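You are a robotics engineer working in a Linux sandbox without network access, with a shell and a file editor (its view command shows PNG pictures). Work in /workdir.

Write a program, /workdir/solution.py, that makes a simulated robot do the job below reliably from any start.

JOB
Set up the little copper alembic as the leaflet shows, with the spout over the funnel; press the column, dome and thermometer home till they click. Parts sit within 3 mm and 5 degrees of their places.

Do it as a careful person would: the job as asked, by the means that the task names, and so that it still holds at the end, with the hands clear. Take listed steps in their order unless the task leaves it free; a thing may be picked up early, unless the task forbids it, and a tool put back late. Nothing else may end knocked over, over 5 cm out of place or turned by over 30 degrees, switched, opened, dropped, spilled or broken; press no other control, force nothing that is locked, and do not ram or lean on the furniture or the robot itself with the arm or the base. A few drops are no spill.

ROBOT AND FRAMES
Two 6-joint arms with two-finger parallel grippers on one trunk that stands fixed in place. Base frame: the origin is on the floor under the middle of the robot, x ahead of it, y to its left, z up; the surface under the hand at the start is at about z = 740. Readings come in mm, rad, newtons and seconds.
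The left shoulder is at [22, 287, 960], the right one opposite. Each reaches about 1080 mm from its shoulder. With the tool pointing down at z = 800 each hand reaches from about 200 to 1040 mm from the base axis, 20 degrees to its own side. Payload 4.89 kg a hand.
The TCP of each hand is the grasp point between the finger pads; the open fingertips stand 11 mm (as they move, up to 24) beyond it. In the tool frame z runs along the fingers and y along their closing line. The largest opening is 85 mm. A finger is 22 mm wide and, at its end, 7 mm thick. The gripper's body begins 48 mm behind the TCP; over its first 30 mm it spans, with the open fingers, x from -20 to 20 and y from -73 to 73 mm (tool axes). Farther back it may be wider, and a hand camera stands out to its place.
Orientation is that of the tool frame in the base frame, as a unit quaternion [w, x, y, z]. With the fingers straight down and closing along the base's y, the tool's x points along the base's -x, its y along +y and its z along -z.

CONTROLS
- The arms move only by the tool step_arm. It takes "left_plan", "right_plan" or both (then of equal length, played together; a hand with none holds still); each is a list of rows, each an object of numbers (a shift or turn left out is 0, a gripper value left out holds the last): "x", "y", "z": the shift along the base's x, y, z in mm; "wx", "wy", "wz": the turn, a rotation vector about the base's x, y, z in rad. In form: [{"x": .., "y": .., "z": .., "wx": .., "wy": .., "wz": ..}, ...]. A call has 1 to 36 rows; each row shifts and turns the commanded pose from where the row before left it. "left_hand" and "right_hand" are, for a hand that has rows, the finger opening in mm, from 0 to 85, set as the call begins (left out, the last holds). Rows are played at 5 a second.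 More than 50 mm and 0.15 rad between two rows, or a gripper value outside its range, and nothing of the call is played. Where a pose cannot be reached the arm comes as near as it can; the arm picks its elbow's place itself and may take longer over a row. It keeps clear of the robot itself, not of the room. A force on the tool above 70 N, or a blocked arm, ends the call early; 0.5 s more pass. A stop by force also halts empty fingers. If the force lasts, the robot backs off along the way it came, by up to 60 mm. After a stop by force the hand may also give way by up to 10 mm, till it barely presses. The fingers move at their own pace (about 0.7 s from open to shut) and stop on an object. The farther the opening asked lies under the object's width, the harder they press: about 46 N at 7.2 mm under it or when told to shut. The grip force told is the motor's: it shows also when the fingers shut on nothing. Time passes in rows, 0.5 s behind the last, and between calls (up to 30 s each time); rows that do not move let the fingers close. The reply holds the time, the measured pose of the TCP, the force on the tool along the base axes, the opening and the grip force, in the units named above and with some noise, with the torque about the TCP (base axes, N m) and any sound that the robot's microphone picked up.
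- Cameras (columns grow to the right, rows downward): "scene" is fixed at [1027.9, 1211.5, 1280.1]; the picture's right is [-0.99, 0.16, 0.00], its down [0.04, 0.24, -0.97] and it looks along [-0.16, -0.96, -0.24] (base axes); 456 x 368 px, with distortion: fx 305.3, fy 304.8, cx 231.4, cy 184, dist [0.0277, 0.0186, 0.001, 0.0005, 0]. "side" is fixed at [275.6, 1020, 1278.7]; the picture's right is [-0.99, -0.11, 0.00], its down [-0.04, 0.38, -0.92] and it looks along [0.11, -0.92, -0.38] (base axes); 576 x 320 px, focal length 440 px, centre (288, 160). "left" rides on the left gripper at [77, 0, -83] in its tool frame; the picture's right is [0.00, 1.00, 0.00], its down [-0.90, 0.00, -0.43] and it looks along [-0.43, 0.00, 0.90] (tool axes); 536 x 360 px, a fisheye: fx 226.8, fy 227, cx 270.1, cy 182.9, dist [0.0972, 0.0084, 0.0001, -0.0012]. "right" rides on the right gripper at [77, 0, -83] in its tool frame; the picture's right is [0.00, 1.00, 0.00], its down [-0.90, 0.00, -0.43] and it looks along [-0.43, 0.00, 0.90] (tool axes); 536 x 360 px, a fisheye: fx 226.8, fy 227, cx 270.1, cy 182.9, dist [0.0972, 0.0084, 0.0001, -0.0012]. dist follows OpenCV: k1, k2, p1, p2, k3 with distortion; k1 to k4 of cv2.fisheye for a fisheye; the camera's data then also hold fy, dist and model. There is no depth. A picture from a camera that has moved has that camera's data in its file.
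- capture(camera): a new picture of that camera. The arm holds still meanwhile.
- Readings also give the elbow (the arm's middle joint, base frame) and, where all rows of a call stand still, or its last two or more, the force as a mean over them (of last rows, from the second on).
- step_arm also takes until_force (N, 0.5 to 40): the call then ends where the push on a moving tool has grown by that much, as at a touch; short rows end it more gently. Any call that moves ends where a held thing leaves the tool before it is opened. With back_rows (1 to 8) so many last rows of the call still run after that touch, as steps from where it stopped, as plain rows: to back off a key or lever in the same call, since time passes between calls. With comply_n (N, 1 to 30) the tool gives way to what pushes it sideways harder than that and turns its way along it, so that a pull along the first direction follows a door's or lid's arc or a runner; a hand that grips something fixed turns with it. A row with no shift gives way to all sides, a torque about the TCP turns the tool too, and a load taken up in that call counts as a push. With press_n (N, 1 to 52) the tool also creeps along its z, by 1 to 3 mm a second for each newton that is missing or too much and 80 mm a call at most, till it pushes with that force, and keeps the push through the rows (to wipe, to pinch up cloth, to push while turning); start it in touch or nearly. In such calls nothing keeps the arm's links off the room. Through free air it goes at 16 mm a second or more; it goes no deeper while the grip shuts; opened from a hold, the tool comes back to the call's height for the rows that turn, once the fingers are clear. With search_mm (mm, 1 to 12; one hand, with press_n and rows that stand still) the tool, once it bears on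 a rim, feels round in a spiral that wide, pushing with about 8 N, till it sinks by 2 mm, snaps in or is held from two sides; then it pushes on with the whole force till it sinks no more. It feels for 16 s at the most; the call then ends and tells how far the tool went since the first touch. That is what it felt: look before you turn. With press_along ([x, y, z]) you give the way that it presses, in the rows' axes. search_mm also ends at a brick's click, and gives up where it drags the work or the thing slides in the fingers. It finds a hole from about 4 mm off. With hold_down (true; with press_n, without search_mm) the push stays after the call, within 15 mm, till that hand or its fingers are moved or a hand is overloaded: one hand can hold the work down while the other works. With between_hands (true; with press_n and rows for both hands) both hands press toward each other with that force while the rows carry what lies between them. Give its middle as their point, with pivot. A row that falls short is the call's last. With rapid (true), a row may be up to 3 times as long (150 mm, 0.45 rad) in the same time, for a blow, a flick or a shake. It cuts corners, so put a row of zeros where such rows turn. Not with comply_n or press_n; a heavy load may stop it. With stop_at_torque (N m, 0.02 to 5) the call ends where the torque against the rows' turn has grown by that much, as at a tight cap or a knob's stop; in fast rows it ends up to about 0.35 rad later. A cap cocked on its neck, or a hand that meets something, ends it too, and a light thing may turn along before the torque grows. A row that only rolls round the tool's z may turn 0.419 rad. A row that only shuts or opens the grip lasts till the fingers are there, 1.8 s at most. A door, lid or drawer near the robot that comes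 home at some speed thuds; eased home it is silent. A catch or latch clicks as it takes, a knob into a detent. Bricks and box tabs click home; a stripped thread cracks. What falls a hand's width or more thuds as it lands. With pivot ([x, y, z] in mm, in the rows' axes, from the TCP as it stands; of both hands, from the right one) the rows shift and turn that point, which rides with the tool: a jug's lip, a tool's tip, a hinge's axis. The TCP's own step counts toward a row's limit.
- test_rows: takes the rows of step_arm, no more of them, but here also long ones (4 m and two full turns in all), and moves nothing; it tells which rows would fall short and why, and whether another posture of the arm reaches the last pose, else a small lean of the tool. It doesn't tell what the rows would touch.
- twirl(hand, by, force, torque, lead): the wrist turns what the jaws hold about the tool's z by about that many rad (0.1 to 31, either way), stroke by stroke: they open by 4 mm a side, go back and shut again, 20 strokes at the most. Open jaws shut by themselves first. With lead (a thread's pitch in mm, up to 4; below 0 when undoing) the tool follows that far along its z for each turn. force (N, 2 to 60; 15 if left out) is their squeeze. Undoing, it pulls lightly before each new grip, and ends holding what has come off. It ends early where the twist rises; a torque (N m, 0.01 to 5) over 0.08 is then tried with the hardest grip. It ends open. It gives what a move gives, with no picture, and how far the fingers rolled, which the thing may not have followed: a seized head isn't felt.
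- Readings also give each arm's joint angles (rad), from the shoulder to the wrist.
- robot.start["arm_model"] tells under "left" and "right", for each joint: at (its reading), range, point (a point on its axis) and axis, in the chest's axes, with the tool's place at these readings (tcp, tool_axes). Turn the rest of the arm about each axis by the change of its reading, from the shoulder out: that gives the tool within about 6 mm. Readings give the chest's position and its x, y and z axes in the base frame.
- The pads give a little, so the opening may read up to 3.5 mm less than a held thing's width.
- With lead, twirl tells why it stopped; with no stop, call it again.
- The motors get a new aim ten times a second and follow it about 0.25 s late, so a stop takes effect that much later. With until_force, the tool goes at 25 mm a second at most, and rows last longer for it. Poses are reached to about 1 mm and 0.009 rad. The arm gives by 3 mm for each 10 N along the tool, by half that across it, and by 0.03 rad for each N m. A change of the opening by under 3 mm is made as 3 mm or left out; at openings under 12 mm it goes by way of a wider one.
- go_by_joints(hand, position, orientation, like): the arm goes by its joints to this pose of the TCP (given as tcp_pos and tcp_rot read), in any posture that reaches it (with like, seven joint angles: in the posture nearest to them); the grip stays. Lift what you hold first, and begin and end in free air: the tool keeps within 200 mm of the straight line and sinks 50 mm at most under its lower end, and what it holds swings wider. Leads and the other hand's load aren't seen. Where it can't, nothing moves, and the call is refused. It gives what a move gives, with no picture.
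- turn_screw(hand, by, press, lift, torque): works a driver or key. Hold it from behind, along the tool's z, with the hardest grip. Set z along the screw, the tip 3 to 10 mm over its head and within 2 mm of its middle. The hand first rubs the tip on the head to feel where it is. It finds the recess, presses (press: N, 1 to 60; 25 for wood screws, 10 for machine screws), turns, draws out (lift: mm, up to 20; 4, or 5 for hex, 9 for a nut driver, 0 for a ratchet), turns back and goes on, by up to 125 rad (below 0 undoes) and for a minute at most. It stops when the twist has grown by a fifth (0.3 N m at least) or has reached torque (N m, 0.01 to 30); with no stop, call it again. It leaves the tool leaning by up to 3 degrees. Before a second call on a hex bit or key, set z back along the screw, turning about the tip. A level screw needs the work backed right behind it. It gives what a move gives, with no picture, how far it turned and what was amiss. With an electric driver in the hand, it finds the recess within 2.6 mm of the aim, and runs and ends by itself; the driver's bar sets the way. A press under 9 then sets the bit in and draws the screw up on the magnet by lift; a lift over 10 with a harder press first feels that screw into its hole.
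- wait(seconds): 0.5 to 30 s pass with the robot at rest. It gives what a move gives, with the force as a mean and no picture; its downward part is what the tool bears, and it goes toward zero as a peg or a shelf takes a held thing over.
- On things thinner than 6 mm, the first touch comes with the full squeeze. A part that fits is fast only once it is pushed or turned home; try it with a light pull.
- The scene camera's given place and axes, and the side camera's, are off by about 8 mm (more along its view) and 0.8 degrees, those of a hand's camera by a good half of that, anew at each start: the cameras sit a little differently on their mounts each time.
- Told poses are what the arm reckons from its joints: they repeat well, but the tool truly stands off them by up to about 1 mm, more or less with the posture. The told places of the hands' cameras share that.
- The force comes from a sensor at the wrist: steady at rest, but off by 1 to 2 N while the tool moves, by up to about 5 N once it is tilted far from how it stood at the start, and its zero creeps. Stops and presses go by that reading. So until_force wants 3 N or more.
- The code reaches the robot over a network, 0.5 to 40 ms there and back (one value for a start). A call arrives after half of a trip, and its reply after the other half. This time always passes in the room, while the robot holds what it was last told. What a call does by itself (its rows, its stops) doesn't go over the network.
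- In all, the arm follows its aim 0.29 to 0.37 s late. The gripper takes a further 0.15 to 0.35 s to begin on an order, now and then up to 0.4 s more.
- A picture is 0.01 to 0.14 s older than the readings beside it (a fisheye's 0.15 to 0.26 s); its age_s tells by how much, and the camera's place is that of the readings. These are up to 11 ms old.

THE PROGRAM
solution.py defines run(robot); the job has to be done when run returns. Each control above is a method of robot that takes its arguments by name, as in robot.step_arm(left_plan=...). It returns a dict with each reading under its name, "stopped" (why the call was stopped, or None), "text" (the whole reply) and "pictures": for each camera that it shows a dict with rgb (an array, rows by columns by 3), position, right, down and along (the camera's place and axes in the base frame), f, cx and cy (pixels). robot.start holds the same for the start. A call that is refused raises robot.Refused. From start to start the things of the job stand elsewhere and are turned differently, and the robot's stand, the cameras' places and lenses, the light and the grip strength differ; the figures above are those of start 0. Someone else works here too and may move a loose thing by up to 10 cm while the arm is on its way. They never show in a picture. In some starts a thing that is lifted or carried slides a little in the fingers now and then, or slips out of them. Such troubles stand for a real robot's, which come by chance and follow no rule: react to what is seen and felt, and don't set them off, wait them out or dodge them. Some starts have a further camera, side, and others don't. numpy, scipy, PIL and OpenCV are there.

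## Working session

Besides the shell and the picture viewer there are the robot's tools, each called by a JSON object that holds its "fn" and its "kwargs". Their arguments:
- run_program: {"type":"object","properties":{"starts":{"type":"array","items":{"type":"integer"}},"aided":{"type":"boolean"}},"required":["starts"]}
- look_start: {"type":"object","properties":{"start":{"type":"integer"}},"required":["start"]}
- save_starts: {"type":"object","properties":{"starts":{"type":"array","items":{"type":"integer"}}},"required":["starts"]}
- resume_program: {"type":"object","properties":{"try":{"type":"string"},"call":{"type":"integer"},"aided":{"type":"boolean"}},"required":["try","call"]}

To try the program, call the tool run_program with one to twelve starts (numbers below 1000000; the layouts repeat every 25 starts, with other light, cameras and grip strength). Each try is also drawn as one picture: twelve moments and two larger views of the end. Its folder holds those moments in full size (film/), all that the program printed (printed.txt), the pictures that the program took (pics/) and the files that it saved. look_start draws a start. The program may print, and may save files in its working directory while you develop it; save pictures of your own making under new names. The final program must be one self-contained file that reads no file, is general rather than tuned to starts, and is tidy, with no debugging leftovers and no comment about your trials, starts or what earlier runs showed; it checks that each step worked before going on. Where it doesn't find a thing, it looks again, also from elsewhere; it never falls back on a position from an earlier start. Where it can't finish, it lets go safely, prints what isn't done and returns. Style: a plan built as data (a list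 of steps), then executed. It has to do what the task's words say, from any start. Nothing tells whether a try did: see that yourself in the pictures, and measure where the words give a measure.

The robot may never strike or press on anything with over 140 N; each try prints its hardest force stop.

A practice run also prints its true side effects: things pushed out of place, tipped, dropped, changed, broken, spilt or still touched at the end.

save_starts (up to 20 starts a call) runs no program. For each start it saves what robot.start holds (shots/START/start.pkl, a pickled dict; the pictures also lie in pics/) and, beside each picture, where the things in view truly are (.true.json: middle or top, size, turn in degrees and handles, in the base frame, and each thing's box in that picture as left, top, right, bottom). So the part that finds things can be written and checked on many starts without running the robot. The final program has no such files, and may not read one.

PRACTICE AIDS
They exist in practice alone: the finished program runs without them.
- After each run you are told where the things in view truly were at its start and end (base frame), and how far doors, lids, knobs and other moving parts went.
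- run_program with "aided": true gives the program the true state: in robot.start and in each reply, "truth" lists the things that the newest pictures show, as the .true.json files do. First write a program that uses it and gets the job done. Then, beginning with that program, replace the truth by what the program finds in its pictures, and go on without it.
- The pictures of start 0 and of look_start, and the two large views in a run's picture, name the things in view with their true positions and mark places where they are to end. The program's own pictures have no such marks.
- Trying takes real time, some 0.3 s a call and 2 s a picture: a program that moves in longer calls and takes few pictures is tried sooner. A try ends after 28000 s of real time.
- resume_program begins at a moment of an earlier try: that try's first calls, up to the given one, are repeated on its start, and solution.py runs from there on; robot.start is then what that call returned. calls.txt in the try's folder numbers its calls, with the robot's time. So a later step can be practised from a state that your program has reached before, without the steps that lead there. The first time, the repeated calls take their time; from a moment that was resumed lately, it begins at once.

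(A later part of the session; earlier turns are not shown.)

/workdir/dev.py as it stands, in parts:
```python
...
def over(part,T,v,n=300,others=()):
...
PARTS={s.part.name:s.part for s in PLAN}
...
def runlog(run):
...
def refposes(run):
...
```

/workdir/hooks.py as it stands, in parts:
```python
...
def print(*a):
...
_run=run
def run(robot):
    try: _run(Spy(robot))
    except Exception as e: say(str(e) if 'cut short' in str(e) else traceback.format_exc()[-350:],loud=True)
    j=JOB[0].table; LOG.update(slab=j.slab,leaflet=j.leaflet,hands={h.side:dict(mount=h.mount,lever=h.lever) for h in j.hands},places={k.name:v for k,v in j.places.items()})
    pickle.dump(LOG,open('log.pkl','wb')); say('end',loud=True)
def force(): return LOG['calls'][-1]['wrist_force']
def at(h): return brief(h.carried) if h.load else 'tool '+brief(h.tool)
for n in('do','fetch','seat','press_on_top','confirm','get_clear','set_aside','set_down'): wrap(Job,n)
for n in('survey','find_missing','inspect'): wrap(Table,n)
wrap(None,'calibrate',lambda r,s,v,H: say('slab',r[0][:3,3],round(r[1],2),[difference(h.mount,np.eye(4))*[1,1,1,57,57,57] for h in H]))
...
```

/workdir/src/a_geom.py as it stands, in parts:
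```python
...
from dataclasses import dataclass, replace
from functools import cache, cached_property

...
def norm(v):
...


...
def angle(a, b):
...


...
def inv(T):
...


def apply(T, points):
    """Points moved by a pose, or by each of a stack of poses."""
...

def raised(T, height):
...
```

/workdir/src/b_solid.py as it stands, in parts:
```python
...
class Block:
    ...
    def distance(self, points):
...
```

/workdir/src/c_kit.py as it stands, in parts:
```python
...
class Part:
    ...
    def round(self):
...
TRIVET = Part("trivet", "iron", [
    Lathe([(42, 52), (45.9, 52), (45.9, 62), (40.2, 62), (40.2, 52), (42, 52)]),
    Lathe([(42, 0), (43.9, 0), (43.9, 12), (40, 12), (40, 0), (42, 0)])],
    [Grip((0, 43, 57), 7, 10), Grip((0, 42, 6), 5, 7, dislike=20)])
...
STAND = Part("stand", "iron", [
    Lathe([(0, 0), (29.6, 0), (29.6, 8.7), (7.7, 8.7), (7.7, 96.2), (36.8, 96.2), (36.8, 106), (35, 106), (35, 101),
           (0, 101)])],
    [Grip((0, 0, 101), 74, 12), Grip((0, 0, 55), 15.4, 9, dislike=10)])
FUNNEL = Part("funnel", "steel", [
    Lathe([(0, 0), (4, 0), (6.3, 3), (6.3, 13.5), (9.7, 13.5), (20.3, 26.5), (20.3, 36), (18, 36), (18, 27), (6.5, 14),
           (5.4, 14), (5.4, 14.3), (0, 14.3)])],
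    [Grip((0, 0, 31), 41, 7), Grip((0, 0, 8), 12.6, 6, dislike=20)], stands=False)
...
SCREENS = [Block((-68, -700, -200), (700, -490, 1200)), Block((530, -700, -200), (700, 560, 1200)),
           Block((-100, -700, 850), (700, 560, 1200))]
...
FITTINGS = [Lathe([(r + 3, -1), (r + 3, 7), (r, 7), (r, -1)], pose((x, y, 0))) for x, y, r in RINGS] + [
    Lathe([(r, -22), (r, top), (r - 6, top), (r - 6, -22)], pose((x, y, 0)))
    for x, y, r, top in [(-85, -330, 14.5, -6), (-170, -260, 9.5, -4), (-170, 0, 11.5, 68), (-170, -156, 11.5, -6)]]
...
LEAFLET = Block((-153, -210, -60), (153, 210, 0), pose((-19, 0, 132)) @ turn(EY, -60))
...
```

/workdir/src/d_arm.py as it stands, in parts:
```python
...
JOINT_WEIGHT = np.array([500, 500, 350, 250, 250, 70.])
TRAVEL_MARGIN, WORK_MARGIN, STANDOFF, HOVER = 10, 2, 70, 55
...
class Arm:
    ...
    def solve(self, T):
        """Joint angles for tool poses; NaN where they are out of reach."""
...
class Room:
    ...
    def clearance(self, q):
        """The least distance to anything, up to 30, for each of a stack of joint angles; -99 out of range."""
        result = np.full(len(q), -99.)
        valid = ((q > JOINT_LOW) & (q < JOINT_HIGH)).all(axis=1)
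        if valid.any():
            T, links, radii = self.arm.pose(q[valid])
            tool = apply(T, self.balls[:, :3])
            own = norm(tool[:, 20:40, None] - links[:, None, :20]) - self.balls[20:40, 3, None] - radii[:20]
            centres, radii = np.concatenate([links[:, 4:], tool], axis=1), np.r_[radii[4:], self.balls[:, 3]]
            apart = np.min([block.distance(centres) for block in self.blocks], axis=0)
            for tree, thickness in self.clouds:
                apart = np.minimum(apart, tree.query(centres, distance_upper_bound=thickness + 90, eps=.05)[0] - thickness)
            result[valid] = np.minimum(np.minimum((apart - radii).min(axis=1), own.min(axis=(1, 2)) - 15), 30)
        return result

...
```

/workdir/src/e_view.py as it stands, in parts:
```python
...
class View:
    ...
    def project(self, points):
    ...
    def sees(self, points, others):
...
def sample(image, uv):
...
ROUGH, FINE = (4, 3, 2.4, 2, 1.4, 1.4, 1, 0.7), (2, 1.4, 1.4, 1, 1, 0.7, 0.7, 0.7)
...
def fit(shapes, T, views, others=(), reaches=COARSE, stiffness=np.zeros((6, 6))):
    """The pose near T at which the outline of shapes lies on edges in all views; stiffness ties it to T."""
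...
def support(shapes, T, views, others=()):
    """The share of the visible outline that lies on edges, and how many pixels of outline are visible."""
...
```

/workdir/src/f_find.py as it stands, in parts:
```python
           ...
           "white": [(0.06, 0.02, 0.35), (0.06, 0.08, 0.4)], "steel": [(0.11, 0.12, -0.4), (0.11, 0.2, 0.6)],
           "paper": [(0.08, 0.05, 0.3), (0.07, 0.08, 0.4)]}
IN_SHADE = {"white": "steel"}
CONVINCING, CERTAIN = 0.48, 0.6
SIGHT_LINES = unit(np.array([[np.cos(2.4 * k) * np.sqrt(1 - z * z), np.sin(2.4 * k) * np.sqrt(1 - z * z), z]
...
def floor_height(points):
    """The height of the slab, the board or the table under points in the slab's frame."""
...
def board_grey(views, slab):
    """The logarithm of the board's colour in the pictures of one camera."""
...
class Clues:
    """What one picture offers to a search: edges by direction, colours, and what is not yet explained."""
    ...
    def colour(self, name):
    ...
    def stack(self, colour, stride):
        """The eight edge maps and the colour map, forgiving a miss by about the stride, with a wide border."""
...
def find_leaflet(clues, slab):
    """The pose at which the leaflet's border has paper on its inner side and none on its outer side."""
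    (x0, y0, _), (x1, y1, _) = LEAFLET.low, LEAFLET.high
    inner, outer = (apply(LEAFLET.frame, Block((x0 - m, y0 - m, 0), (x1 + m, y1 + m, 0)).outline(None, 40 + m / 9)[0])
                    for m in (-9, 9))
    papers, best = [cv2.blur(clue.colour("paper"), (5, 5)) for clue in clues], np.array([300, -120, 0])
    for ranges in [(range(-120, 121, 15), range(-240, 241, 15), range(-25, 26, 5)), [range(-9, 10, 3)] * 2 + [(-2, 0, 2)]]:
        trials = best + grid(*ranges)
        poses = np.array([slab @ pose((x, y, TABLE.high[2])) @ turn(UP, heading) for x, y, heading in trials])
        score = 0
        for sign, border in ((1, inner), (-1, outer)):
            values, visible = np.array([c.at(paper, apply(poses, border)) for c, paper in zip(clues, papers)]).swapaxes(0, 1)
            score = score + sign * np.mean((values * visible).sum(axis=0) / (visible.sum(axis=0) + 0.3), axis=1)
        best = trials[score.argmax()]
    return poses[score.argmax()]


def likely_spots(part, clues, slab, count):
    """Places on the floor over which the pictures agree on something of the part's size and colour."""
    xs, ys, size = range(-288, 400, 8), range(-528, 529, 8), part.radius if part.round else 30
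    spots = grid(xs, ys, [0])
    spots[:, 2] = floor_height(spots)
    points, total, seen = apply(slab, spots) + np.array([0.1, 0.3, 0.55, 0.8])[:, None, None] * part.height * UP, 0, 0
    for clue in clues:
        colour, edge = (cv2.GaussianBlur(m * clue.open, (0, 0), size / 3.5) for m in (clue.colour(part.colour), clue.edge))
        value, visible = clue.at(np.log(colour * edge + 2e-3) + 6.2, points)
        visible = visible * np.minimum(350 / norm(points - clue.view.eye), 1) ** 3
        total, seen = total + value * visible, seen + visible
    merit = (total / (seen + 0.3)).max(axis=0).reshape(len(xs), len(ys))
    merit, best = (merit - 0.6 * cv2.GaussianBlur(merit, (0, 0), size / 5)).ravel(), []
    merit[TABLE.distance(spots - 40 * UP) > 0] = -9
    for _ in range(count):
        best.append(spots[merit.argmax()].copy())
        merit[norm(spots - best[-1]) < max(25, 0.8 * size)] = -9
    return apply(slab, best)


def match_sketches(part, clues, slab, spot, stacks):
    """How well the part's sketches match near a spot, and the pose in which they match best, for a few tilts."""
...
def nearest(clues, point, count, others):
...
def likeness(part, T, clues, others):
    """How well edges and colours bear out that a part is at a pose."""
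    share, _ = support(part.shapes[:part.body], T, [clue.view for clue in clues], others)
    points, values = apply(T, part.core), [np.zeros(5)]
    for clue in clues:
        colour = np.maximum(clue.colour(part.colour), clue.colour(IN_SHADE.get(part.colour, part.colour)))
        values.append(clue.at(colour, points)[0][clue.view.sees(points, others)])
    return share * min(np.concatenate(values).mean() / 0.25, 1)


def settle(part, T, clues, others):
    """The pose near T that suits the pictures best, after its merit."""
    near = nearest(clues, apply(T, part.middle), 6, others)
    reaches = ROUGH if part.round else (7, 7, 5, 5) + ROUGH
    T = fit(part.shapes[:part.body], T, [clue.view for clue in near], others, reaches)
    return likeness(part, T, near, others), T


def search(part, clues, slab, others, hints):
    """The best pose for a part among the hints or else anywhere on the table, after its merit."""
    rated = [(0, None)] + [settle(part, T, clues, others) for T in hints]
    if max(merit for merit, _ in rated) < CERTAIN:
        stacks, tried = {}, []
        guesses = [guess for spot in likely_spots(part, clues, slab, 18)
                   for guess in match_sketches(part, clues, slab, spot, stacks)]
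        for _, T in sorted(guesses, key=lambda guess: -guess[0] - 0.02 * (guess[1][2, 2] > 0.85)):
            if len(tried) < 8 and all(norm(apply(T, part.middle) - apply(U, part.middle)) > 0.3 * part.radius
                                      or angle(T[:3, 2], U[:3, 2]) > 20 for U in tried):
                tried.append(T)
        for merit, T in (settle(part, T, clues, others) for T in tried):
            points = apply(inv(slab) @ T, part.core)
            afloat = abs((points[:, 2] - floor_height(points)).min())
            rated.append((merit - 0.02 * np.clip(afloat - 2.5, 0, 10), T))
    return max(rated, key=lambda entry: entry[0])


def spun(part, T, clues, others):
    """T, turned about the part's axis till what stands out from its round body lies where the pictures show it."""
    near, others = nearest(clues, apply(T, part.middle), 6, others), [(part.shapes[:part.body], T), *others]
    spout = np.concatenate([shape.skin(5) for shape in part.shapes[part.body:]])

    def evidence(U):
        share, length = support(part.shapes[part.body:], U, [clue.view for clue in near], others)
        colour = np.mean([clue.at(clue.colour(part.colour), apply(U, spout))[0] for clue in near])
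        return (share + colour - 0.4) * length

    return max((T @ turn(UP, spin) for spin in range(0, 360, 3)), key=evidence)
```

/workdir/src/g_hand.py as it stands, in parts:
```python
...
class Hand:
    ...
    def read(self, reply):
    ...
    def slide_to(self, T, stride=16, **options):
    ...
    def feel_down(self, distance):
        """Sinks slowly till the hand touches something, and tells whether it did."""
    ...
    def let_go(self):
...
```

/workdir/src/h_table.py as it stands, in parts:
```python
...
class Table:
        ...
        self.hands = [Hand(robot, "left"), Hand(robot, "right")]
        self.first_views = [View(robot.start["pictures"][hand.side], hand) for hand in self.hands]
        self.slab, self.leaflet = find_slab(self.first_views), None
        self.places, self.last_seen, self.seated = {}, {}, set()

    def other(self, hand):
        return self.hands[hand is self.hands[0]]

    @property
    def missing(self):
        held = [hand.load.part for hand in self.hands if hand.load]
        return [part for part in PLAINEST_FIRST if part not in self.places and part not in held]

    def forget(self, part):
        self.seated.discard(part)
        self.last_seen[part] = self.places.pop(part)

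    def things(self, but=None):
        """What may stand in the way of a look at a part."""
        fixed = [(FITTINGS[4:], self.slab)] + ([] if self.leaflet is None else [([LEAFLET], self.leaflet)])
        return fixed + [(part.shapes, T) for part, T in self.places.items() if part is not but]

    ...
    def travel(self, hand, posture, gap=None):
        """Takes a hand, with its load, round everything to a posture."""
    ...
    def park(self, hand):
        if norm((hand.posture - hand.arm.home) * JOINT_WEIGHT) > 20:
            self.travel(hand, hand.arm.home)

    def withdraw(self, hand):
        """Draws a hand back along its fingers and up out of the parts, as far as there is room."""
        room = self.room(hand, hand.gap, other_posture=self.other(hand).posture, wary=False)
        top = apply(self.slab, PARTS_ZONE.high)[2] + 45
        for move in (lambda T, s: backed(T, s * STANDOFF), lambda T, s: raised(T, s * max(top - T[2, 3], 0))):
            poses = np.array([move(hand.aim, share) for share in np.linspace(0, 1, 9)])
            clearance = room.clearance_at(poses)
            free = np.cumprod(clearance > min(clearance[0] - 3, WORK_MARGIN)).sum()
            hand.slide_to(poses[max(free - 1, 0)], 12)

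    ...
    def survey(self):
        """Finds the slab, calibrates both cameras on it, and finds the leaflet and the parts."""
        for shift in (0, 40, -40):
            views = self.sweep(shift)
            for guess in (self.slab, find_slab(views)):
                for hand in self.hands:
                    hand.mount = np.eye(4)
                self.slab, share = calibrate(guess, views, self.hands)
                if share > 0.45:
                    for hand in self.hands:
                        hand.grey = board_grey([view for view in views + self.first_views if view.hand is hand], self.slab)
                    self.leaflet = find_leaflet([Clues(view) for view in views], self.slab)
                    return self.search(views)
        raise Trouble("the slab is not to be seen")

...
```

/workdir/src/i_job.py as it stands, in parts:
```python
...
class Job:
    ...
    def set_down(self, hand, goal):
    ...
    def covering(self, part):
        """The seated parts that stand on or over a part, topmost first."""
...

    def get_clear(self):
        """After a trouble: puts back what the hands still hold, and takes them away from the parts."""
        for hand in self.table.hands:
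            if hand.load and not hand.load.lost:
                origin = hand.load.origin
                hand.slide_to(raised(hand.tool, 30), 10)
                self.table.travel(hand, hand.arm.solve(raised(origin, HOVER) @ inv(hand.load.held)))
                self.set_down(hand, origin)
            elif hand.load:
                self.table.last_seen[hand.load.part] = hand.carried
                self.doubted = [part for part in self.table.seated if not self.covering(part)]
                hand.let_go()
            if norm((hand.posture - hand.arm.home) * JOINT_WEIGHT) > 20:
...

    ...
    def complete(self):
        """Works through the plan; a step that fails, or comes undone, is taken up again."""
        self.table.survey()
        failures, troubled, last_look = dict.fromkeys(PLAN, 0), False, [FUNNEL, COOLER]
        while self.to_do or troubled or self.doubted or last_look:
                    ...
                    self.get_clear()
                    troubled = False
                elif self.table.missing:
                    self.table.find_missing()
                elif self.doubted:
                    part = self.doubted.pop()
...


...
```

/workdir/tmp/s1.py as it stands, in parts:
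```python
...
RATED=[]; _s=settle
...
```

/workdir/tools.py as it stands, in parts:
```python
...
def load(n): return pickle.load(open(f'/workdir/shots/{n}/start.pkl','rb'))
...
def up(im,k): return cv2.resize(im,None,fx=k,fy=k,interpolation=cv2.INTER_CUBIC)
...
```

```bash
cd /workdir; cat tmp/s1.py tmp/s1.sh dev.py; ls runs | tr '\n' ' '; head -40 runs/013_start111/log.txt | cut -c1-200
```

```text
exec(open('/workdir/dev.py').read())
import os
ORDER=[POT,DOME,COLUMN,COOLER,TRIVET,STAND,FLASK,BURNER,NECK,SIEVE,FUNNEL,THERMOMETER]
RATED=[]; _s=settle
def settle(part,T,*a):
    q,T=_s(part,T,*a); p=apply(inv(slab)@T,part.core); RATED.append((q-.02*np.clip(abs((p[:,2]-floor_height(p)).min())-2.5,0,10),T)); return q,T
for run in sys.argv[1:]:
    V,L=runlog(run); V=[v for v in V if v.tag=='/survey']; P=refposes(run); slab=L['slab']; t0=time.time()
    C=[Clues(v) for v in V]; LF=find_leaflet(C,slab); others=[([LEAFLET],LF),(FITTINGS[4:],slab)]
    for c in C: c.explain([LEAFLET],LF); c.view.discount(FITTINGS,slab)
    for part in ORDER:
        R=P[part.name]; m=apply(R,part.middle)
        if os.environ.get('ONLY') and part.name[:4] not in os.environ['ONLY']:
            others.append((part.shapes,R)); [c.explain(part.shapes,R) for c in C]; continue
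        sp=likely_spots(part,C,slab,18); d=norm((np.array(sp)-m)[:,:2]); t1=time.time()
        RATED.clear(); best=search(part,C,slab,others,[]); out=list(RATED) or [(0,np.eye(4))]; lab=['*' if norm(apply(T,part.middle)-m)<4 and angle(T[:3,2],R[:3,2])<9 and (part.round or angle(T[:3,0],R[:3,0])<9) else '+' if norm(apply(T,part.middle)-m)<25 else '-' for q,T in out]
        s=''
        for l in '*+-':
            Q=[(q,k) for k,((q,T),a) in enumerate(zip(out,lab)) if a==l]
            s+=(lambda q,k:f'{l}{lab.index(l)}:{q*100:.0f}'.ljust(6))(*max(Q)) if Q else ' '*6
        print(part.name[:6].ljust(6),run[9:],f'{d.argmin():2d} {d.min():2.0f}',s,'BAD' if lab[np.argmax([q for q,T in out])]!='*' else '   ',flush=True)
        if os.environ.get('WHY'): print('   true',apply(inv(slab),m).round(),settle(part,R,C,others)[0].round(2),[(int(100*q),apply(inv(slab)@T,part.middle).round().tolist(),int(angle(T[:3,2],UP))) for (q,T),a in sorted(zip(out,lab),key=lambda e:-e[0][0]) if a!='*'][:2])
        others.append((part.shapes,R))
        for c in C: c.explain(part.shapes,R)
export OMP_NUM_THREADS=1 OPENBLAS_NUM_THREADS=1
echo "$@" | tr ' ' '\n' | xargs -P2 -n1 python tmp/s1.py | sort -s -k1,1 | paste - - - 
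import sys,time; sys.path.insert(0,'/workdir')
from tools import *
import tools
for f in sorted(glob.glob('/workdir/src/*.py')): exec(compile(open(f).read(),f,'exec'))
np.set_printoptions(precision=2,suppress=True,linewidth=170)
class FakeHand:
    def __init__(s,side,start):
        s.side=side; s.mount=np.eye(4); s.set(start); p=start['pictures'][side]; s.lever=camera_axes(p).T@(p['position']-s.tool[:3,3]); s.gain=np.ones(3)
    def set(s,r): s.tool=pose(r[s.side+'_tcp_pos'],qmat(r[s.side+'_tcp_rot'])); s.gap=r[s.side+'_finger_gap']
def oldviews(run,n):
    st=load(n); H={h:FakeHand(h,st) for h in('left','right')}; V=[]
    for p in shots(run):
        h=H[p['cam']]; h.set(p['read']); v=View(p,h); v.tag=p['tag']; v.pic=p
        v.tools={k:pose(p['read'][k+'_tcp_pos'],qmat(p['read'][k+'_tcp_rot'])) for k in H}; v.gaps={k:p['read'][k+'_finger_gap'] for k in H}; V.append(v)
    o,R=board(n); slab=pose(o+R@[55,0,0]+[0,0,772],R)
    slab,q=calibrate(slab,[v for v in V if v.tag=='cal'],list(H.values()))
    return V,slab,q
def draw(v,uv,box=None,n=420,extra=None,gamma=.7):
    if box is None:
        c=(uv.min(0)+uv.max(0))/2; r=(uv.max(0)-uv.min(0)).max()/2*1.15+4
    else: c,r=np.array(box[:2]),box[2]
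    s=n/(2*r); M=np.array([[s,0,n/2-s*c[0]],[0,s,n/2-s*c[1]]])
    im=cv2.warpAffine(v.rgb,M,(n,n),flags=cv2.INTER_CUBIC); im=(255*np.clip(im/255,0,1)**gamma).astype(np.uint8)
    for U,col in((uv,(0,255,0)),(extra,(255,0,255))):
        if U is not None:
            for q in U@M[:,:2].T+M[:,2]: cv2.circle(im,(int(q[0]*8),int(q[1]*8)),7,col,-1,cv2.LINE_AA,3)
    return im
def over(part,T,v,n=300,others=()):
    uv=v.trace(part.shapes,T,others)[1]; a=v.project(apply(T,part.hull)); c=(a.min(0)+a.max(0))/2
    return draw(v,uv,(*c,(a.max(0)-a.min(0)).max()*.58+4),n)
def aspic(v): return dict(v.pic,position=v.eye,right=v.pose[:3,0],down=v.pose[:3,1],along=v.pose[:3,2])
def planeview(v,o,a,w,h,s,gamma=.7):
    "vertical plane through o (bottom middle) along a"
    o=np.array(o,float); im=warp(aspic(v),o+[0,0,h/2-10],a,[0,0,-1.],w,h,s); im=(255*(im/255.)**gamma).astype(np.uint8)
    for x in range(-int(w/2)//10*10+10,int(w/2),10):
        for z in range(0,h-10,10): cv2.circle(im,(int((x+w/2)*s),int((h-10-z)*s)),1,(0,255,255) if x%50 and z%50 else (255,0,0),-1)
    return im
import copy
PARTS={s.part.name:s.part for s in PLAN}
NAMES={'spirit burner':'burner','iron trivet':'trivet','still pot':'pot','herb sieve':'sieve','still column':'column','onion dome':'dome','little flask':'flask','cooler stand':'stand','little funnel':'funnel','coil cooler':'cooler','swan neck':'swan neck','still thermometer':'thermometer'}
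class H0: pass
def runlog(run):
    L=pickle.load(open(glob.glob(f'/workdir/runs/{run}*/log.pkl')[0],'rb')); H={}
    for s,d in L['hands'].items(): H[s]=H0(); H[s].__dict__.update(d,side=s)
    V=[]
    for e in L['views']:
        h=H[e['side']]; h.tool=e['tool']; h.gap=e['gap']; v=View(e['pic'],h); v.__dict__.update(tag=e['tag'],pic=e['pic'],e=e); V.append(v)
    L['H']=H
    for h in H.values(): h.grey=board_grey([v for v in V if v.hand is h and v.tag.startswith('/survey')],L['slab'])
    return V,L
def moved(v,T):
    w=copy.copy(v); w.told=T@v.told; w.fingers=(v.fingers[0],T@v.fingers[1]); return w
def inhand(V,name):
    "side views and own views in the frame of the holder, tool turned to z up"
    own=[v for v in V if v.tag==name+' own'][0]; h=own.hand.side
    W=[moved(v,DOWN@inv(v.tools[h])) for v in V if v.tag in(name,name+' own')]
    for w in W: w.fingers=(finger_blocks(w.gaps[h]),DOWN) if w.hand.side==h else (w.fingers[0]+[b.at(inv(w.fingers[1])@DOWN) for b in finger_blocks(w.gaps[h])],w.fingers[1])
    return W
def truth_pose(part,t):
    c=np.array(t['centre'],float); h=np.ptp(part.skin[:,2])
    if part is NECK: return pose(c)@turn(UP,t['yaw'])@pose((-78.5,0,6.5))
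    if part is COOLER: return pose(c)@turn(UP,t['yaw']-90)@pose((-20.5,0,-42.5))
    return pose(c-[0,0,h/2])
def refposes(run):
    import os
    f=f'/workdir/tmp/ref_{run}.pkl'
    if os.path.exists(f): return pickle.load(open(f,'rb'))
    V,L=runlog(run); V=[v for v in V if v.tag=='/survey']; P={}
    tr={**truth(int(run.split('start')[1])%25)}
    for n,k in NAMES.items():
        part=PARTS[k]; t=tr[n]; T=truth_pose(part,t); c=np.array(t['centre'],float)
        if t['tilt']>2:
            C=[fit(part.shapes,pose(c)@turn(np.array([np.cos(a),np.sin(a),0]),t['tilt'])@pose(-c)@T,V,(),(4,3,2,1.4,1)) for a in np.arange(12)*np.pi/6]
            T=max(C,key=lambda U:support(part.shapes,U,V)[0])
        P[k]=T
    for k in P: P[k]=fit(PARTS[k].shapes,P[k],V,[(PARTS[j].shapes,P[j]) for j in P if j!=k])
    pickle.dump(P,open(f,'wb')); return P
SURVEYS=['010_start%d'%n for n in (26,27,28,30,32,34,35,37,38,44,49)]
003_start0 004_start0 005_start8 006_start33 007_start25 008_start0 009_start0 009_start24 009_start3 009_start7 010_start26 010_start27 010_start28 010_start30 010_start32 010_start34 010_start35 010_start37 010_start38 010_start44 010_start48 010_start49 011_start50 011_start53 011_start55 011_start57 012_start59 012_start62 012_start73 012_start74 012_start75 012_start80 013_start101 013_start102 013_start105 013_start106 013_start110 013_start111 013_start113 013_start114 [0 0s cpu2] drop ['swan neck', 'funnel', 'sieve'] lay ['pot']
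[42 132s cpu6] slab [575.1 -49.9 771.6] 0.69 [array([-4.7,  2.4, -6.1,  0.1,  0. ,  0. ]), array([ 3.5, -3. , -8.3, -0.1, -0.1, -0.1])]
[42 132s cpu13]  search pot [ 63.1 367.1 -21.5] tilt 0.2 hd -0.2 64 [64, 38, 34, 31] ([638.0, 317.0, 795.0], 0)
[42 132s cpu17]  search dome [-189.2  214.   -21.6] tilt 0.1 hd 0.0 70 [70, 37, 37, 36] ([386.0, 164.0, 793.0], 0)
[42 132s cpu21]  search column [-39.9 215.5 -22.1] tilt 0.4 hd -0.1 64 [64, 44, 42, 37] ([535.0, 165.0, 776.0], 0)
[42 132s cpu25]  search cooler [  41.  -277.9  -22.5] tilt 0.3 hd 0.0 60 [62, 60, 31, 30] ([610.0, -308.0, 792.0], 0)
[42 132s cpu31]  search trivet [-206.5  380.5  -24.1] tilt 6.2 hd 0.1 45 [45, 37, 30, 25] ([365.0, 334.0, 778.0], 11)
[42 132s cpu34]  search stand [  51.7 -424.   -27. ] tilt 11.8 hd -120.0 47 [47, 34, 29, 23] ([626.0, -484.0, 797.0], 11)
[42 132s cpu38]  search flask [-158.  -361.8  -21.4] tilt 0.2 hd -0.0 68 [68, 41, 36, 34] ([417.0, -412.0, 781.0], 0)
[42 132s cpu41]  search burner [ 40.8 244.4 -21.5] tilt 0.6 hd -0.0 72 [72, 61, 57, 50] ([616.0, 194.0, 771.0], 0)
[42 132s cpu49]  search swan neck [-169.1    0.1   53.3] tilt 1.6 hd -90.7 57 [58, 57, 40, 30] ([405.0, -128.0, 819.0], 0)
[42 132s cpu54]  search sieve [-196.3   65.8  -21.2] tilt 1.3 hd -0.0 70 [70, 67, 42, 41] ([379.0, 16.0, 769.0], 0)
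[42 132s cpu58]  search funnel [ -94.3 -266.3  -21.7] tilt 0.3 hd -0.0 54 [54, 45, 44, 42] ([481.0, -316.0, 768.0], 0)
[42 132s cpu61]  search thermometer [-233.8 -197.8  -31.7] tilt 2.4 hd 0.0 60 [60, 27, 22, 22] ([341.0, -247.0, 754.0], 0)
[82 293s cpu64]   forget column
[82 293s cpu64]   forget thermometer
[82 293s cpu64]   forget sieve
[82 293s cpu64]   forget swan neck
[82 293s cpu64]   forget flask
[82 293s cpu64]   forget cooler
[82 293s cpu64]   forget funnel
[82 293s cpu64]   forget dome
[82 293s cpu64]   forget burner
[82 293s cpu64]   forget pot
[82 293s cpu65]  search pot [ 63.5 367.6 -21.7] tilt 0.3 hd -0.3 68 [68, 1] ([638.0, 317.0, 795.0], 0)
[82 293s cpu65]  search dome [-189.3  214.4  -21.9] tilt 0.1 hd -0.0 71 [71, 0] ([386.0, 164.0, 793.0], 0)
[82 293s cpu66]  search column [-39.9 215.6 -22.2] tilt 0.5 hd -0.2 66 [66, 5] ([535.0, 165.0, 776.0], 0)
[82 293s cpu66]  search cooler [  40.6 -278.   -22.4] tilt 0.3 hd 108.0 60 [60, 6] ([610.0, -308.0, 792.0], 0)
[82 293s cpu71]  search trivet [-206.   380.6  -23.9] tilt 10.6 hd 120.0 65 [65, 52, 30, 23] ([365.0, 334.0, 778.0], 11)
[82 293s cpu75]  search stand [  51.2 -424.7  -28.2] tilt 9.9 hd -119.9 48 [48, 34, 32, 31] ([626.0, -484.0, 797.0], 11)
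[82 293s cpu75]  search flask [-157.8 -362.   -21.4] tilt 0.7 hd -0.1 69 [69, 0] ([417.0, -412.0, 781.0], 0)
[82 293s cpu76]  search burner [ 40.9 244.2 -21.5] tilt 0.6 hd -0.0 72 [72, 17] ([616.0, 194.0, 771.0], 0)
[82 293s cpu78]  search swan neck [-169.6    0.1   54.7] tilt 1.2 hd -90.4 60 [60, 60, 3] ([405.0, -128.0, 819.0], 0)
[82 293s cpu79]  search sieve [-195.9   66.   -21. ] tilt 2.0 hd -0.0 68 [68, 11] ([379.0, 16.0, 769.0], 0)
[82 293s cpu83]  search funnel [ -94.5 -266.   -22.3] tilt 0.5 hd -0.0 54 [54, 54, 45, 43] ([481.0, -316.0, 768.0], 0)
[82 293s cpu87]  search thermometer [-234.2 -197.5  -31.9] tilt 1.4 hd 0.0 56 [56, 48, 44, 40] ([341.0, -247.0, 754.0], 0)
[82 293s cpu87]  carry burner left grip 0 5.6 lean 1.0 0.0
[88 340s cpu88]  measure burner [ 41.1 244.  -21.9] tilt 1.0 hd -0.1 [72, 71] like 73 ([616.0, 194.0, 771.0], 0)
[88 340s cpu89]  carry burner left grip 0 5.6 lean 1.0 0.0
[90 344s cpu89]   gone? burner False [ 71.7 270.2]
```

```bash
cd /workdir; for r in runs/013_*; do echo $r; grep ' search ' $r/log.txt | head -12 | awk '{for(i=1;i<=NF;i++) if($i=="hd"){printf "%s:%s ", $5, $(i+2)}}'; echo; done
```

```text
runs/013_start101
pot:70 dome:69 column:70 cooler:60 trivet:69 stand:67 flask:72 burner:75 swan:64 sieve:72 funnel:70 thermometer:59 
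runs/013_start102
pot:68 dome:70 column:69 cooler:64 trivet:70 stand:65 flask:72 burner:73 swan:59 sieve:72 funnel:61 thermometer:55 
runs/013_start105
pot:58 dome:69 column:65 cooler:70 trivet:64 stand:66 flask:73 burner:74 swan:63 sieve:72 funnel:48 thermometer:53 
runs/013_start106
pot:62 dome:66 column:68 cooler:63 trivet:69 stand:63 flask:72 burner:74 swan:63 sieve:73 funnel:64 thermometer:66 
runs/013_start110
pot:69 dome:71 column:67 cooler:69 trivet:65 stand:68 flask:75 burner:72 swan:64 sieve:70 funnel:59 thermometer:64 
runs/013_start111
pot:64 dome:70 column:64 cooler:60 trivet:45 stand:47 flask:68 burner:72 swan:57 sieve:70 funnel:54 thermometer:60 
runs/013_start113
pot:69 dome:62 column:66 cooler:60 trivet:63 stand:64 flask:70 burner:73 swan:60 sieve:71 funnel:65 thermometer:54 
runs/013_start114
pot:68 dome:73 column:68 cooler:64 trivet:68 stand:65 flask:55 burner:68 swan:62 sieve:70 funnel:65 thermometer:61 
```

```bash
cd /workdir; rm -f tmp/a.png; cat > tmp/v5.py <<'E'
exec(open('/workdir/dev.py').read())
rows=[]
for run,part in [('013_start111',STAND),('013_start111',TRIVET),('013_start105',FUNNEL)]:
    V,L=runlog(run); P=[v for v in V if '/do' in v.tag][0].e['places']; V=[v for v in V if v.tag=='/survey']
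    T=P[part.name]; others=[(FITTINGS[4:],L['slab']),([LEAFLET],L['leaflet'])]+[(PARTS[k].shapes,U) for k,U in P.items() if k!=part.name]
    C=[Clues(v) for v in V]; near=nearest(C,apply(T,part.middle),6,others)
    q,T=settle(part,T,C,others)
    print(run,part.name,q,[(round(support(part.shapes,T,[c.view],others)[0],2),round(likeness(part,T,[c],others),2),int(norm(c.view.eye-T[:3,3]))) for c in near])
    ims=[over(part,T,c.view,180,others) for c in near]; ims+=[np.zeros_like(ims[0])]*(6-len(ims)); rows.append(np.hstack(ims))
cv2.imwrite('tmp/a.png',np.vstack(rows)[...,::-1])
E
python tmp/v5.py
```

```text
013_start111 stand 0.6013882136512915 [(np.float64(0.58), np.float64(0.58), 360), (np.float64(0.58), np.float64(0.58), 390), (np.float64(0.6), np.float64(0.6), 380), (np.float64(0.58), np.float64(0.58), 465), (np.float64(0.59), np.float64(0.59), 535), (np.float64(0.63), np.float64(0.46), 859)]
013_start111 trivet 0.6546380750630061 [(np.float64(0.62), np.float64(0.62), 309), (np.float64(0.67), np.float64(0.67), 389), (np.float64(0.68), np.float64(0.62), 417), (np.float64(0.65), np.float64(0.55), 454), (np.float64(0.61), np.float64(0.61), 576), (np.float64(0.53), np.float64(0.21), 870)]
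013_start105 funnel 0.4834388293595658 [(np.float64(0.61), np.float64(0.49), 371), (np.float64(0.57), np.float64(0.22), 370), (np.float64(0.63), np.float64(0.23), 397), (np.float64(0.68), np.float64(0.55), 430), (np.float64(0.63), np.float64(0.58), 530), (np.float64(0.51), np.float64(0.51), 553)]
```

View /workdir/tmp/a.png

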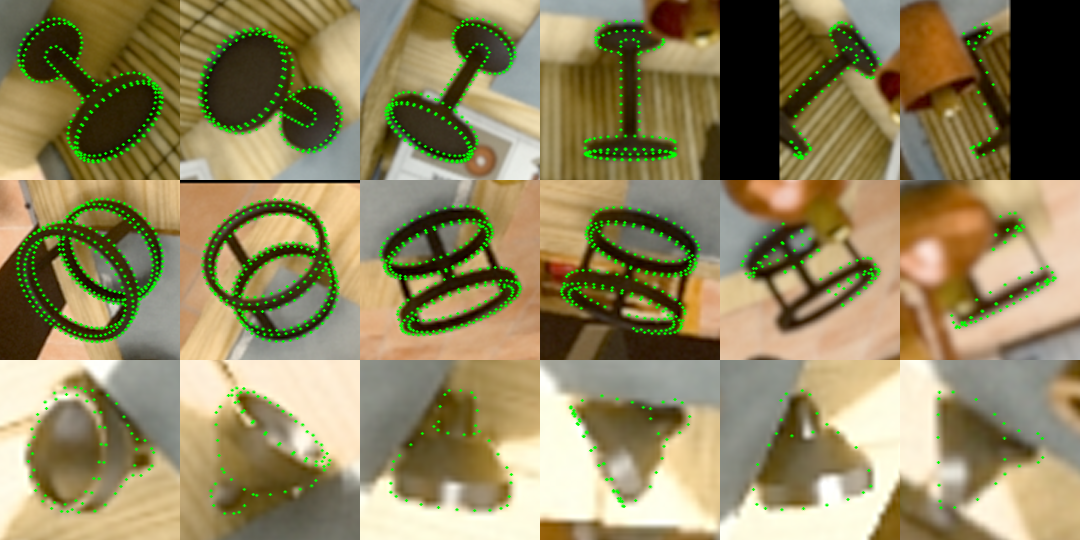

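```bash
cd /workdir; cat > tmp/v6.py <<'E'
exec(open('/workdir/dev.py').read())
for run in ['013_start105','012_start80','011_start55','013_start111','013_start110']:
  try:
    V,L=runlog(run); P=[v for v in V if '/do' in v.tag][0].e['places']; V=[v for v in V if v.tag=='/survey']
  except Exception as e: print(run,e); continue
  for part in [FUNNEL]:
    T=P[part.name]; others=[(FITTINGS[4:],L['slab']),([LEAFLET],L['leaflet'])]+[(PARTS[k].shapes,U) for k,U in P.items() if k!=part.name]
    C=[Clues(v) for v in V]; near=nearest(C,apply(T,part.middle),6,others); pts=apply(T,part.core)
    t=np.concatenate([sample(c.tint,c.view.project(pts[c.view.sees(pts,others)])[None])[0] for c in near])
    print(run,apply(inv(L['slab']),T[:3,3]),np.percentile(t,[15,50,85],axis=0).T.round(2).tolist())
E
python tmp/v6.py
```

```text
013_start105 [ -88.41 -411.48  -28.78] [[0.15, 0.24, 0.31], [0.19, 0.47, 0.85], [-0.69, -0.24, 0.28]]
012_start80 [ -88.42 -411.03  -28.59] [[0.11, 0.18, 0.26], [0.12, 0.28, 0.53], [-0.66, -0.2, 0.26]]
011_start55 [ -88.72 -411.26  -28.68] [[0.13, 0.22, 0.29], [0.12, 0.33, 0.61], [-0.86, -0.32, 0.18]]
013_start111 [ -94.49 -266.    -22.28] [[0.0, 0.05, 0.12], [0.01, 0.06, 0.2], [-0.8, -0.35, 0.16]]
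013_start110 [-151.31 -393.11  -22.18] [[0.03, 0.08, 0.14], [0.01, 0.1, 0.25], [-0.25, 0.26, 0.5]]
```

```bash
cd /workdir; python - <<'E'
s=open('src/f_find.py').read()
s=s.replace('''           "paper": [(0.08, 0.05, 0.3), (0.07, 0.08, 0.4)]}
IN_SHADE = {"white": "steel"}
''','''           "paper": [(0.08, 0.05, 0.3), (0.07, 0.08, 0.4)], "mirrored wood": [(0.22, 0.38, -0.5), (0.1, 0.3, 0.35)]}
MAY_LOOK = {"white": "steel", "steel": "mirrored wood"}
''')
s=s.replace("IN_SHADE.get","MAY_LOOK.get")
old=s[s.index("def settle("):s.index("def spun(")]
new='''def settle(part, T, clues, slab, others):
    """The pose near T that suits the pictures best, after its merit. It counts against a pose to be off the floor."""
    near = nearest(clues, apply(T, part.middle), 6, others)
    reaches = ROUGH if part.round else (7, 7, 5, 5) + ROUGH
    T = fit(part.shapes[:part.body], T, [clue.view for clue in near], others, reaches)
    points = apply(inv(slab) @ T, part.core)
    afloat = np.clip(abs((points[:, 2] - floor_height(points)).min()) - 2.5, 0, 10)
    return likeness(part, T, near, others), afloat, T


def search(part, clues, slab, others, hints):
    """The best pose for a part among the hints or else anywhere on the table, after its merit."""
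    rated = [(0, None)] + [settle(part, T, clues, others) for T in hints]
'''
new='''def settle(part, T, clues, others):
    """The pose near T that suits the pictures best, after its merit."""
    near = nearest(clues, apply(T, part.middle), 6, others)
    reaches = ROUGH if part.round else (7, 7, 5, 5) + ROUGH
    T = fit(part.shapes[:part.body], T, [clue.view for clue in near], others, reaches)
    return likeness(part, T, near, others), T


def search(part, clues, slab, others, hints):
    """The best pose for a part among the hints or else anywhere on the table, after its merit."""
    def on_the_floor(T):
        merit, T = settle(part, T, clues, others)
        points = apply(inv(slab) @ T, part.core)
        afloat = abs((points[:, 2] - floor_height(points)).min())
        return merit - 0.02 * np.clip(afloat - 2.5, 0, 10), T

    rated = [(0, None)] + [settle(part, T, clues, others) for T in hints]
    if max(merit for merit, _ in rated) < CERTAIN:
        stacks, tried = {}, []
        guesses = [guess for spot in likely_spots(part, clues, slab, 18)
                   for guess in match_sketches(part, clues, slab, spot, stacks)]
        for _, T in sorted(guesses, key=lambda guess: -guess[0] - 0.02 * (guess[1][2, 2] > 0.85)):
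            if len(tried) < 8 and all(norm(apply(T, part.middle) - apply(U, part.middle)) > 0.3 * part.radius
                                      or angle(T[:3, 2], U[:3, 2]) > 20 for U in tried):
                tried.append(T)
        for count in (3, 1, 1, 0):
            found = sorted(map(on_the_floor, tried), key=lambda entry: -entry[0])
            rated, tried = rated + found, [T for _, T in found[:count]]
    return max(rated, key=lambda entry: entry[0])


'''
s=s.replace(old,new); open('src/f_find.py','w').write(s)
s=open('tmp/s1.py').read()
s=s.replace("P=refposes(run);","P=refposes(run) if run[:3]=='010' else [v for v in runlog(run)[0] if '/do' in v.tag][0].e['places'];")
open('tmp/s1.py','w').write(s)
E
time sh tmp/s1.sh 013_start111 013_start105 013_start114 013_start113 012_start80 010_start32
```

```text
burner 105  0  9 *0:75 +1:35 -6:13     	burner 111  0  4 *0:73 +2:55 -1:2      	burner 113  0  8 *0:73 +1:43 -6:13     
burner 80  0  5 *0:74 +1:37 -3:17     	burner 32  0 11 *0:72 +1:47 -3:11     	column 105  2 16 *0:66 +1:47           
column 111  1 22 *0:65 +1:45 -2:29     	column 113  1 18 *0:67 +1:45 -3:39     	column 80  2 17 *0:67 +1:47 -5:18     
column 32  0 20 *0:67 +1:45 -2:18     	cooler 105  0  4 *0:70 +1:50 -2:52     	cooler 111  0  6 *0:60 +1:42 -2:6      
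cooler 113  0 15 *0:62 +1:41 -6:33     	cooler 80  0 15 *0:37 +1:47 -2:44  BAD	cooler 32  0 21 *1:69 +0:51 -6:30     
dome   105  2  8 *0:70 +1:30 -7:25     	dome   111  1 15 *0:71 +1:29           	dome   113  2  9 *0:63 +2:22 -1:28     
dome   80  1  9 *0:69 +1:27           	dome   32  4 18 *0:65 +1:19 -2:30     	flask  105  0  2 *0:74 +1:40           
flask  111  0  7 *0:69 +1:47           	flask  80  0 13 *0:72 +1:33           	flask  113  0  6 *0:71 +4:51 -1:34     
flask  32  0  7 *0:71 +1:38 -9:43     	funnel 105  4 23 *1:65 +4:43 -0:29     	funnel 111  0  3 *0:54 +2:46 -1:24     
funnel 80  0  9 *1:66 +4:36 -0:25     	funnel 113  0  9 *0:65 +1:51 -7:34     	funnel 32  0  7 *0:61 +2:45 -1:28     
pot    105  1 13 *0:64 +1:31           	pot    111  2 11 *0:64 +1:33           	pot    113  0 13 *0:70 +1:17 -3:20     
pot    80  4 28 *0:69 +1:21           	pot    32  5 26 *0:67 +1:29 -6:22     	sieve  105  1 14 *0:73 +1:44           
sieve  111  0  7 *0:71 +4:33 -1:40     	sieve  80  0  4 *0:72 +1:35           	sieve  113  0  6 *0:72 +2:35 -1:41     
sieve  32  0 12 *0:72 +3:31 -1:40     	stand  105  0 15 *0:66 +1:41 -5:26     	stand  111  1 26 *0:61 +1:36 -3:10     
stand  113  0 13 *0:64 +1:36 -3:20     	stand  80  0 16 *0:66 +1:42 -2:13     	stand  32  0  9 *0:68 +1:34 -3:27     
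swan n 105  5  6 *0:59       -1:66  BAD	swan n 111  1  6 *0:55 +7:10 -1:33     	swan n 80  4 20 *0:57       -1:46     
swan n 113  7 19 *0:58       -1:56     	swan n 32  5 15 *0:61       -1:34     	thermo 105  5 15 *0:54 +1:50 -4:8      
thermo 111  0  6 *3:60       -0:22     	thermo 80  1 14 *0:65 +1:55 -7:8      	thermo 113  1  3 *0:55 +1:67 -5:13  BAD
thermo 32  0  4 *0:67 +1:59 -7:12     	trivet 105  4 11 *0:65 +1:54 -4:21     	trivet 111  2 16 *0:66 +1:51           
trivet 113  2 29 *0:63 +1:49 -3:17     	trivet 80  4 18 *1:66 +0:55           	trivet 32  7 23 *0:65 +1:52 -4:30     Traceback (most recent call last):
  File "/workdir/tmp/s1.py", line 8, in <module>
    V,L=runlog(run); V=[v for v in V if v.tag=='/survey']; P=refposes(run) if run[:3]=='010' else [v for v in runlog(run)[0] if '/do' in v.tag][0].e['places']; slab=L['slab']; t0=time.time()
                                                                                                  ~~~~~~~~~~~~~~~~~~~~~~~~~~~~~~~~~~~~~~~~~~~~~^^^
IndexError: list index out of range

real	3m43.795s
user	6m9.286s
sys	0m6.368s
```

```bash
cd /workdir; export OMP_NUM_THREADS=1; (ONLY=cool WHY=1 python tmp/s1.py 012_start80; ONLY=ther WHY=1 python tmp/s1.py 013_start113) & ONLY=swan WHY=1 python tmp/s1.py 013_start105 013_start113; wait; grep 'search cooler' runs/012_start80/log.txt | head -3; grep 'search thermo' runs/013_start113/log.txt
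```

```text
cooler 80  0 15 *0:37 +1:47 -2:44  BAD
   true [  84. -319.   19.] 0.65 [(46, [85.0, -319.0, 6.0], 179), (46, [85.0, -319.0, 6.0], 179)]
swan n 105  5  6 *0:59       -1:66  BAD
thermo 113  1  3 *0:55 +1:67 -5:13  BAD
   true [-163. -200.   -6.] 0.67 [(67, [-163.0, -201.0, -8.0], 3), (67, [-163.0, -202.0, -8.0], 3)]
   true [-170.  -78.   49.] 0.63 [(66, [197.0, -501.0, 38.0], 12), (60, [194.0, -500.0, 36.0], 14)]
swan n 113  7 19 *0:58       -1:56     
   true [-170.  -78.   49.] 0.6 [(56, [230.0, -544.0, 33.0], 3), (55, [226.0, -543.0, 35.0], 7)]
[43 159s cpu28]  search cooler [  84.8 -320.2  -23.7] tilt 2.2 hd 120.0 53 [64, 53, 51, 47] ([541.0, -328.0, 792.0], 0)
[38 119s cpu52]  search thermometer [-162.2 -198.1  -20.4] tilt 8.8 hd -119.9 54 [54, 53, 48, 47] ([362.0, -251.0, 764.0], 0)
```

```bash
cd /workdir; python - <<'E'
s=open('src/f_find.py').read()
old=s[s.index("def search("):s.index("def spun(")]
new='''def misfit(part, T, slab):
    """By how much a part at a pose would float over the floor, or stick in it or in the wall."""
    points = apply(inv(slab) @ T, part.core)
    return max(abs((points[:, 2] - floor_height(points)).min()), -SCREENS[0].distance(points).min())


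def best_distinct(part, rated, count):
    """So many of the best of some rated poses that differ from each other; upright ones are a little preferred."""
    kept = []
    for _, T in sorted(rated, key=lambda entry: -entry[0] - 0.02 * (entry[1][2, 2] > 0.85)):
        if all(norm(apply(T, part.middle) - apply(U, part.middle)) > 0.3 * part.radius
               or angle(T[:3, 2], U[:3, 2]) > 20 for U in kept):
            kept.append(T)
            if len(kept) == count:
                break
    return kept


def search(part, clues, slab, others, hints):
    """The best pose for a part among the hints or else anywhere on the table, after its merit."""
    settled = [settle(part, settle(part, T, clues, others)[1], clues, others) for T in hints]
    rated = [(0, None)] + [(merit + 0.05 * (merit > CONVINCING), T) for merit, T in settled]
    if max(merit for merit, _ in rated) < CERTAIN:
        stacks = {}
        guesses = [guess for spot in likely_spots(part, clues, slab, 18)
                   for guess in match_sketches(part, clues, slab, spot, stacks)]
        for count in (8, 4, 2, 1):
            settled = [settle(part, T, clues, others) for T in best_distinct(part, guesses, count)]
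            guesses = [(merit - 0.02 * np.clip(misfit(part, T, slab) - 2.5, 0, 15), T) for merit, T in settled]
            rated += guesses
    return max(rated, key=lambda entry: entry[0])


'''
s=s.replace(old,new); open('src/f_find.py','w').write(s)
s=open('tmp/s1.py').read()
s=s.replace("p=apply(inv(slab)@T,part.core); RATED.append((q-.02*np.clip(abs((p[:,2]-floor_height(p)).min())-2.5,0,10),T))","RATED.append((q-.02*np.clip(misfit(part,T,slab)-2.5,0,15),T))")
open('tmp/s1.py','w').write(s)
E
export OMP_NUM_THREADS=1; (ONLY=cool WHY=1 python tmp/s1.py 012_start80; ONLY=ther WHY=1 python tmp/s1.py 013_start113) & ONLY=swan WHY=1 python tmp/s1.py 013_start105 013_start113; wait
```

```text
cooler 80  0 15 *0:65 +1:42 -2:21     
   true [  84. -319.   19.] 0.65 [(41, [85.0, -319.0, 6.0], 179), (41, [84.0, -319.0, 6.0], 179)]
swan n 105  5  6 *0:59       -1:36     
thermo 113  1  3 *0:55 +1:67 -5:12  BAD
   true [-163. -200.   -6.] 0.67 [(67, [-163.0, -201.0, -8.0], 3), (67, [-163.0, -202.0, -8.0], 3)]
   true [-170.  -78.   49.] 0.63 [(36, [197.0, -501.0, 38.0], 12), (32, [207.0, -505.0, 32.0], 4)]
swan n 113  7 19 *0:58       -1:30     
   true [-170.  -78.   49.] 0.6 [(30, [-105.0, 493.0, 34.0], 5), (26, [223.0, -541.0, 36.0], 10)]
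```

```bash
cd /workdir; python - <<'E'
s=open('src/i_job.py').read()
old=s[s.index("    def get_clear(self):"):s.index("    @property\n    def to_do")]
new='''    def put_back(self, hand):
        if hand.load and not hand.load.lost:
            origin = hand.load.origin
            hand.slide_to(raised(hand.tool, 30), 10)
            self.table.travel(hand, hand.arm.solve(raised(origin, HOVER) @ inv(hand.load.held)))
            self.set_down(hand, origin)

    def empty(self, hand):
        """Opens the fingers, after lowering what they still hold onto whatever is below."""
        if hand.load:
            if not hand.load.lost:
                hand.feel_down(int(hand.carried[2, 3] - self.table.slab[2, 3]) + 45)
            self.table.last_seen[hand.load.part] = hand.carried
            self.doubted = [part for part in self.table.seated if not self.covering(part)]
            hand.let_go()

    def get_clear(self):
        """Leaves the hands empty and away from the parts."""
        for hand in self.table.hands:
            for action in (self.put_back, self.empty, self.table.withdraw):
                try:
                    action(hand)
                except Trouble as trouble:
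                    print(f"While getting clear: {trouble}")

'''
s=s.replace(old,new)
s=s.replace('''        self.table.survey()
        failures''','''        failures''')
s=s.replace('''                    troubled = False
                elif self.table.missing:''','''                    troubled = False
                elif self.table.leaflet is None:
                    self.table.survey()
                elif self.table.missing:''')
old=s[s.index("def run(robot):"):]
new='''def run(robot):
    job = Job(robot)
    for action in (job.complete, job.get_clear, *(partial(job.table.park, hand) for hand in job.table.hands)):
        try:
            action()
        except (Trouble, robot.Refused) as trouble:
            print(f"Giving up: {trouble}")
    print("Not done: " + ", ".join(step.part.name for step in job.to_do) if job.to_do else "The alembic is set up.")
'''
s=s.replace(old,new); open('src/i_job.py','w').write(s)
s=open('src/a_geom.py').read()
s=s.replace("import cache, cached_property","import cache, cached_property, partial"); open('src/a_geom.py','w').write(s)
s=open('src/h_table.py').read()
s=s.replace('''        if norm((hand.posture - hand.arm.home) * JOINT_WEIGHT) > 20:
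            self.travel''','''        if not hand.parked:
            self.travel''')
s=s.replace('''as far as there is room."""
        room = self.room(hand, hand.gap, other_posture''','''as far as there is room."""
        if hand.parked:
            return
        room = self.room(hand, hand.gap, other_posture''')
s=s.replace('''                        hand.grey = board_grey([view for view in views + self.first_views if view.hand is hand], self.slab)
''','''                        hand.grey = board_grey([v for v in views + self.first_views if v.hand is hand], self.slab)
''')
open('src/h_table.py','w').write(s)
s=open('src/g_hand.py').read()
s=s.replace('''    @property
    def carried(self):''','''    @property
    def parked(self):
        return norm((self.posture - self.arm.home) * JOINT_WEIGHT) < 20

    @property
    def carried(self):''')
open('src/g_hand.py','w').write(s)
s=open('src/f_find.py').read()
s=s.replace('''    for ranges in [(range(-120, 121, 15), range(-240, 241, 15), range(-25, 26, 5)), [range(-9, 10, 3)] * 2 + [(-2, 0, 2)]]:
''','''    for ranges in [(range(-120, 121, 15), range(-240, 241, 15), range(-25, 26, 5)),
                   (range(-9, 10, 3), range(-9, 10, 3), (-2, 0, 2))]:
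''')
s=s.replace('''            values, visible = np.array([c.at(paper, apply(poses, border)) for c, paper in zip(clues, papers)]).swapaxes(0, 1)
''','''            points = apply(poses, border)
            values, visible = np.stack([clue.at(paper, points) for clue, paper in zip(clues, papers)], axis=1)
''')
s=s.replace('''        colour, edge = (cv2.GaussianBlur(m * clue.open, (0, 0), size / 3.5) for m in (clue.colour(part.colour), clue.edge))
''','''        colour, edge = (cv2.GaussianBlur(image * clue.open, (0, 0), size / 3.5)
                        for image in (clue.colour(part.colour), clue.edge))
''')
open('src/f_find.py','w').write(s)
s=open('src/d_arm.py').read()
s=s.replace('''                apart = np.minimum(apart, tree.query(centres, distance_upper_bound=thickness + 90, eps=.05)[0] - thickness)
''','''                distance, _ = tree.query(centres, distance_upper_bound=thickness + 90, eps=.05)
                apart = np.minimum(apart, distance - thickness)
''')
open('src/d_arm.py','w').write(s)
E
./build.sh; awk 'length>120{print FILENAME": "FNR}' src/*.py; python -m pyflakes solution.py 2>&1 | head; ./build.sh hooks.py mishaps.py; time python tmp/dry.py 012_start75 2>&1 | tail
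```

```text
python3.13: No module named pyflakes
[0 0s cpu1] drop ['funnel', 'swan neck', 'sieve'] lay ['stand', 'column']
[147 312s cpu24] !! While setting the sieve: test drop of sieve
[442 965s cpu97] !! While setting the funnel: test drop of funnel
[571 1260s cpu112] !! While setting the swan neck: test drop of swan neck
[707 1557s cpu122] !! The alembic is set up.
[707 1557s cpu122] end
real	2m1.625s
user	1m59.103s
sys	0m2.699s
```

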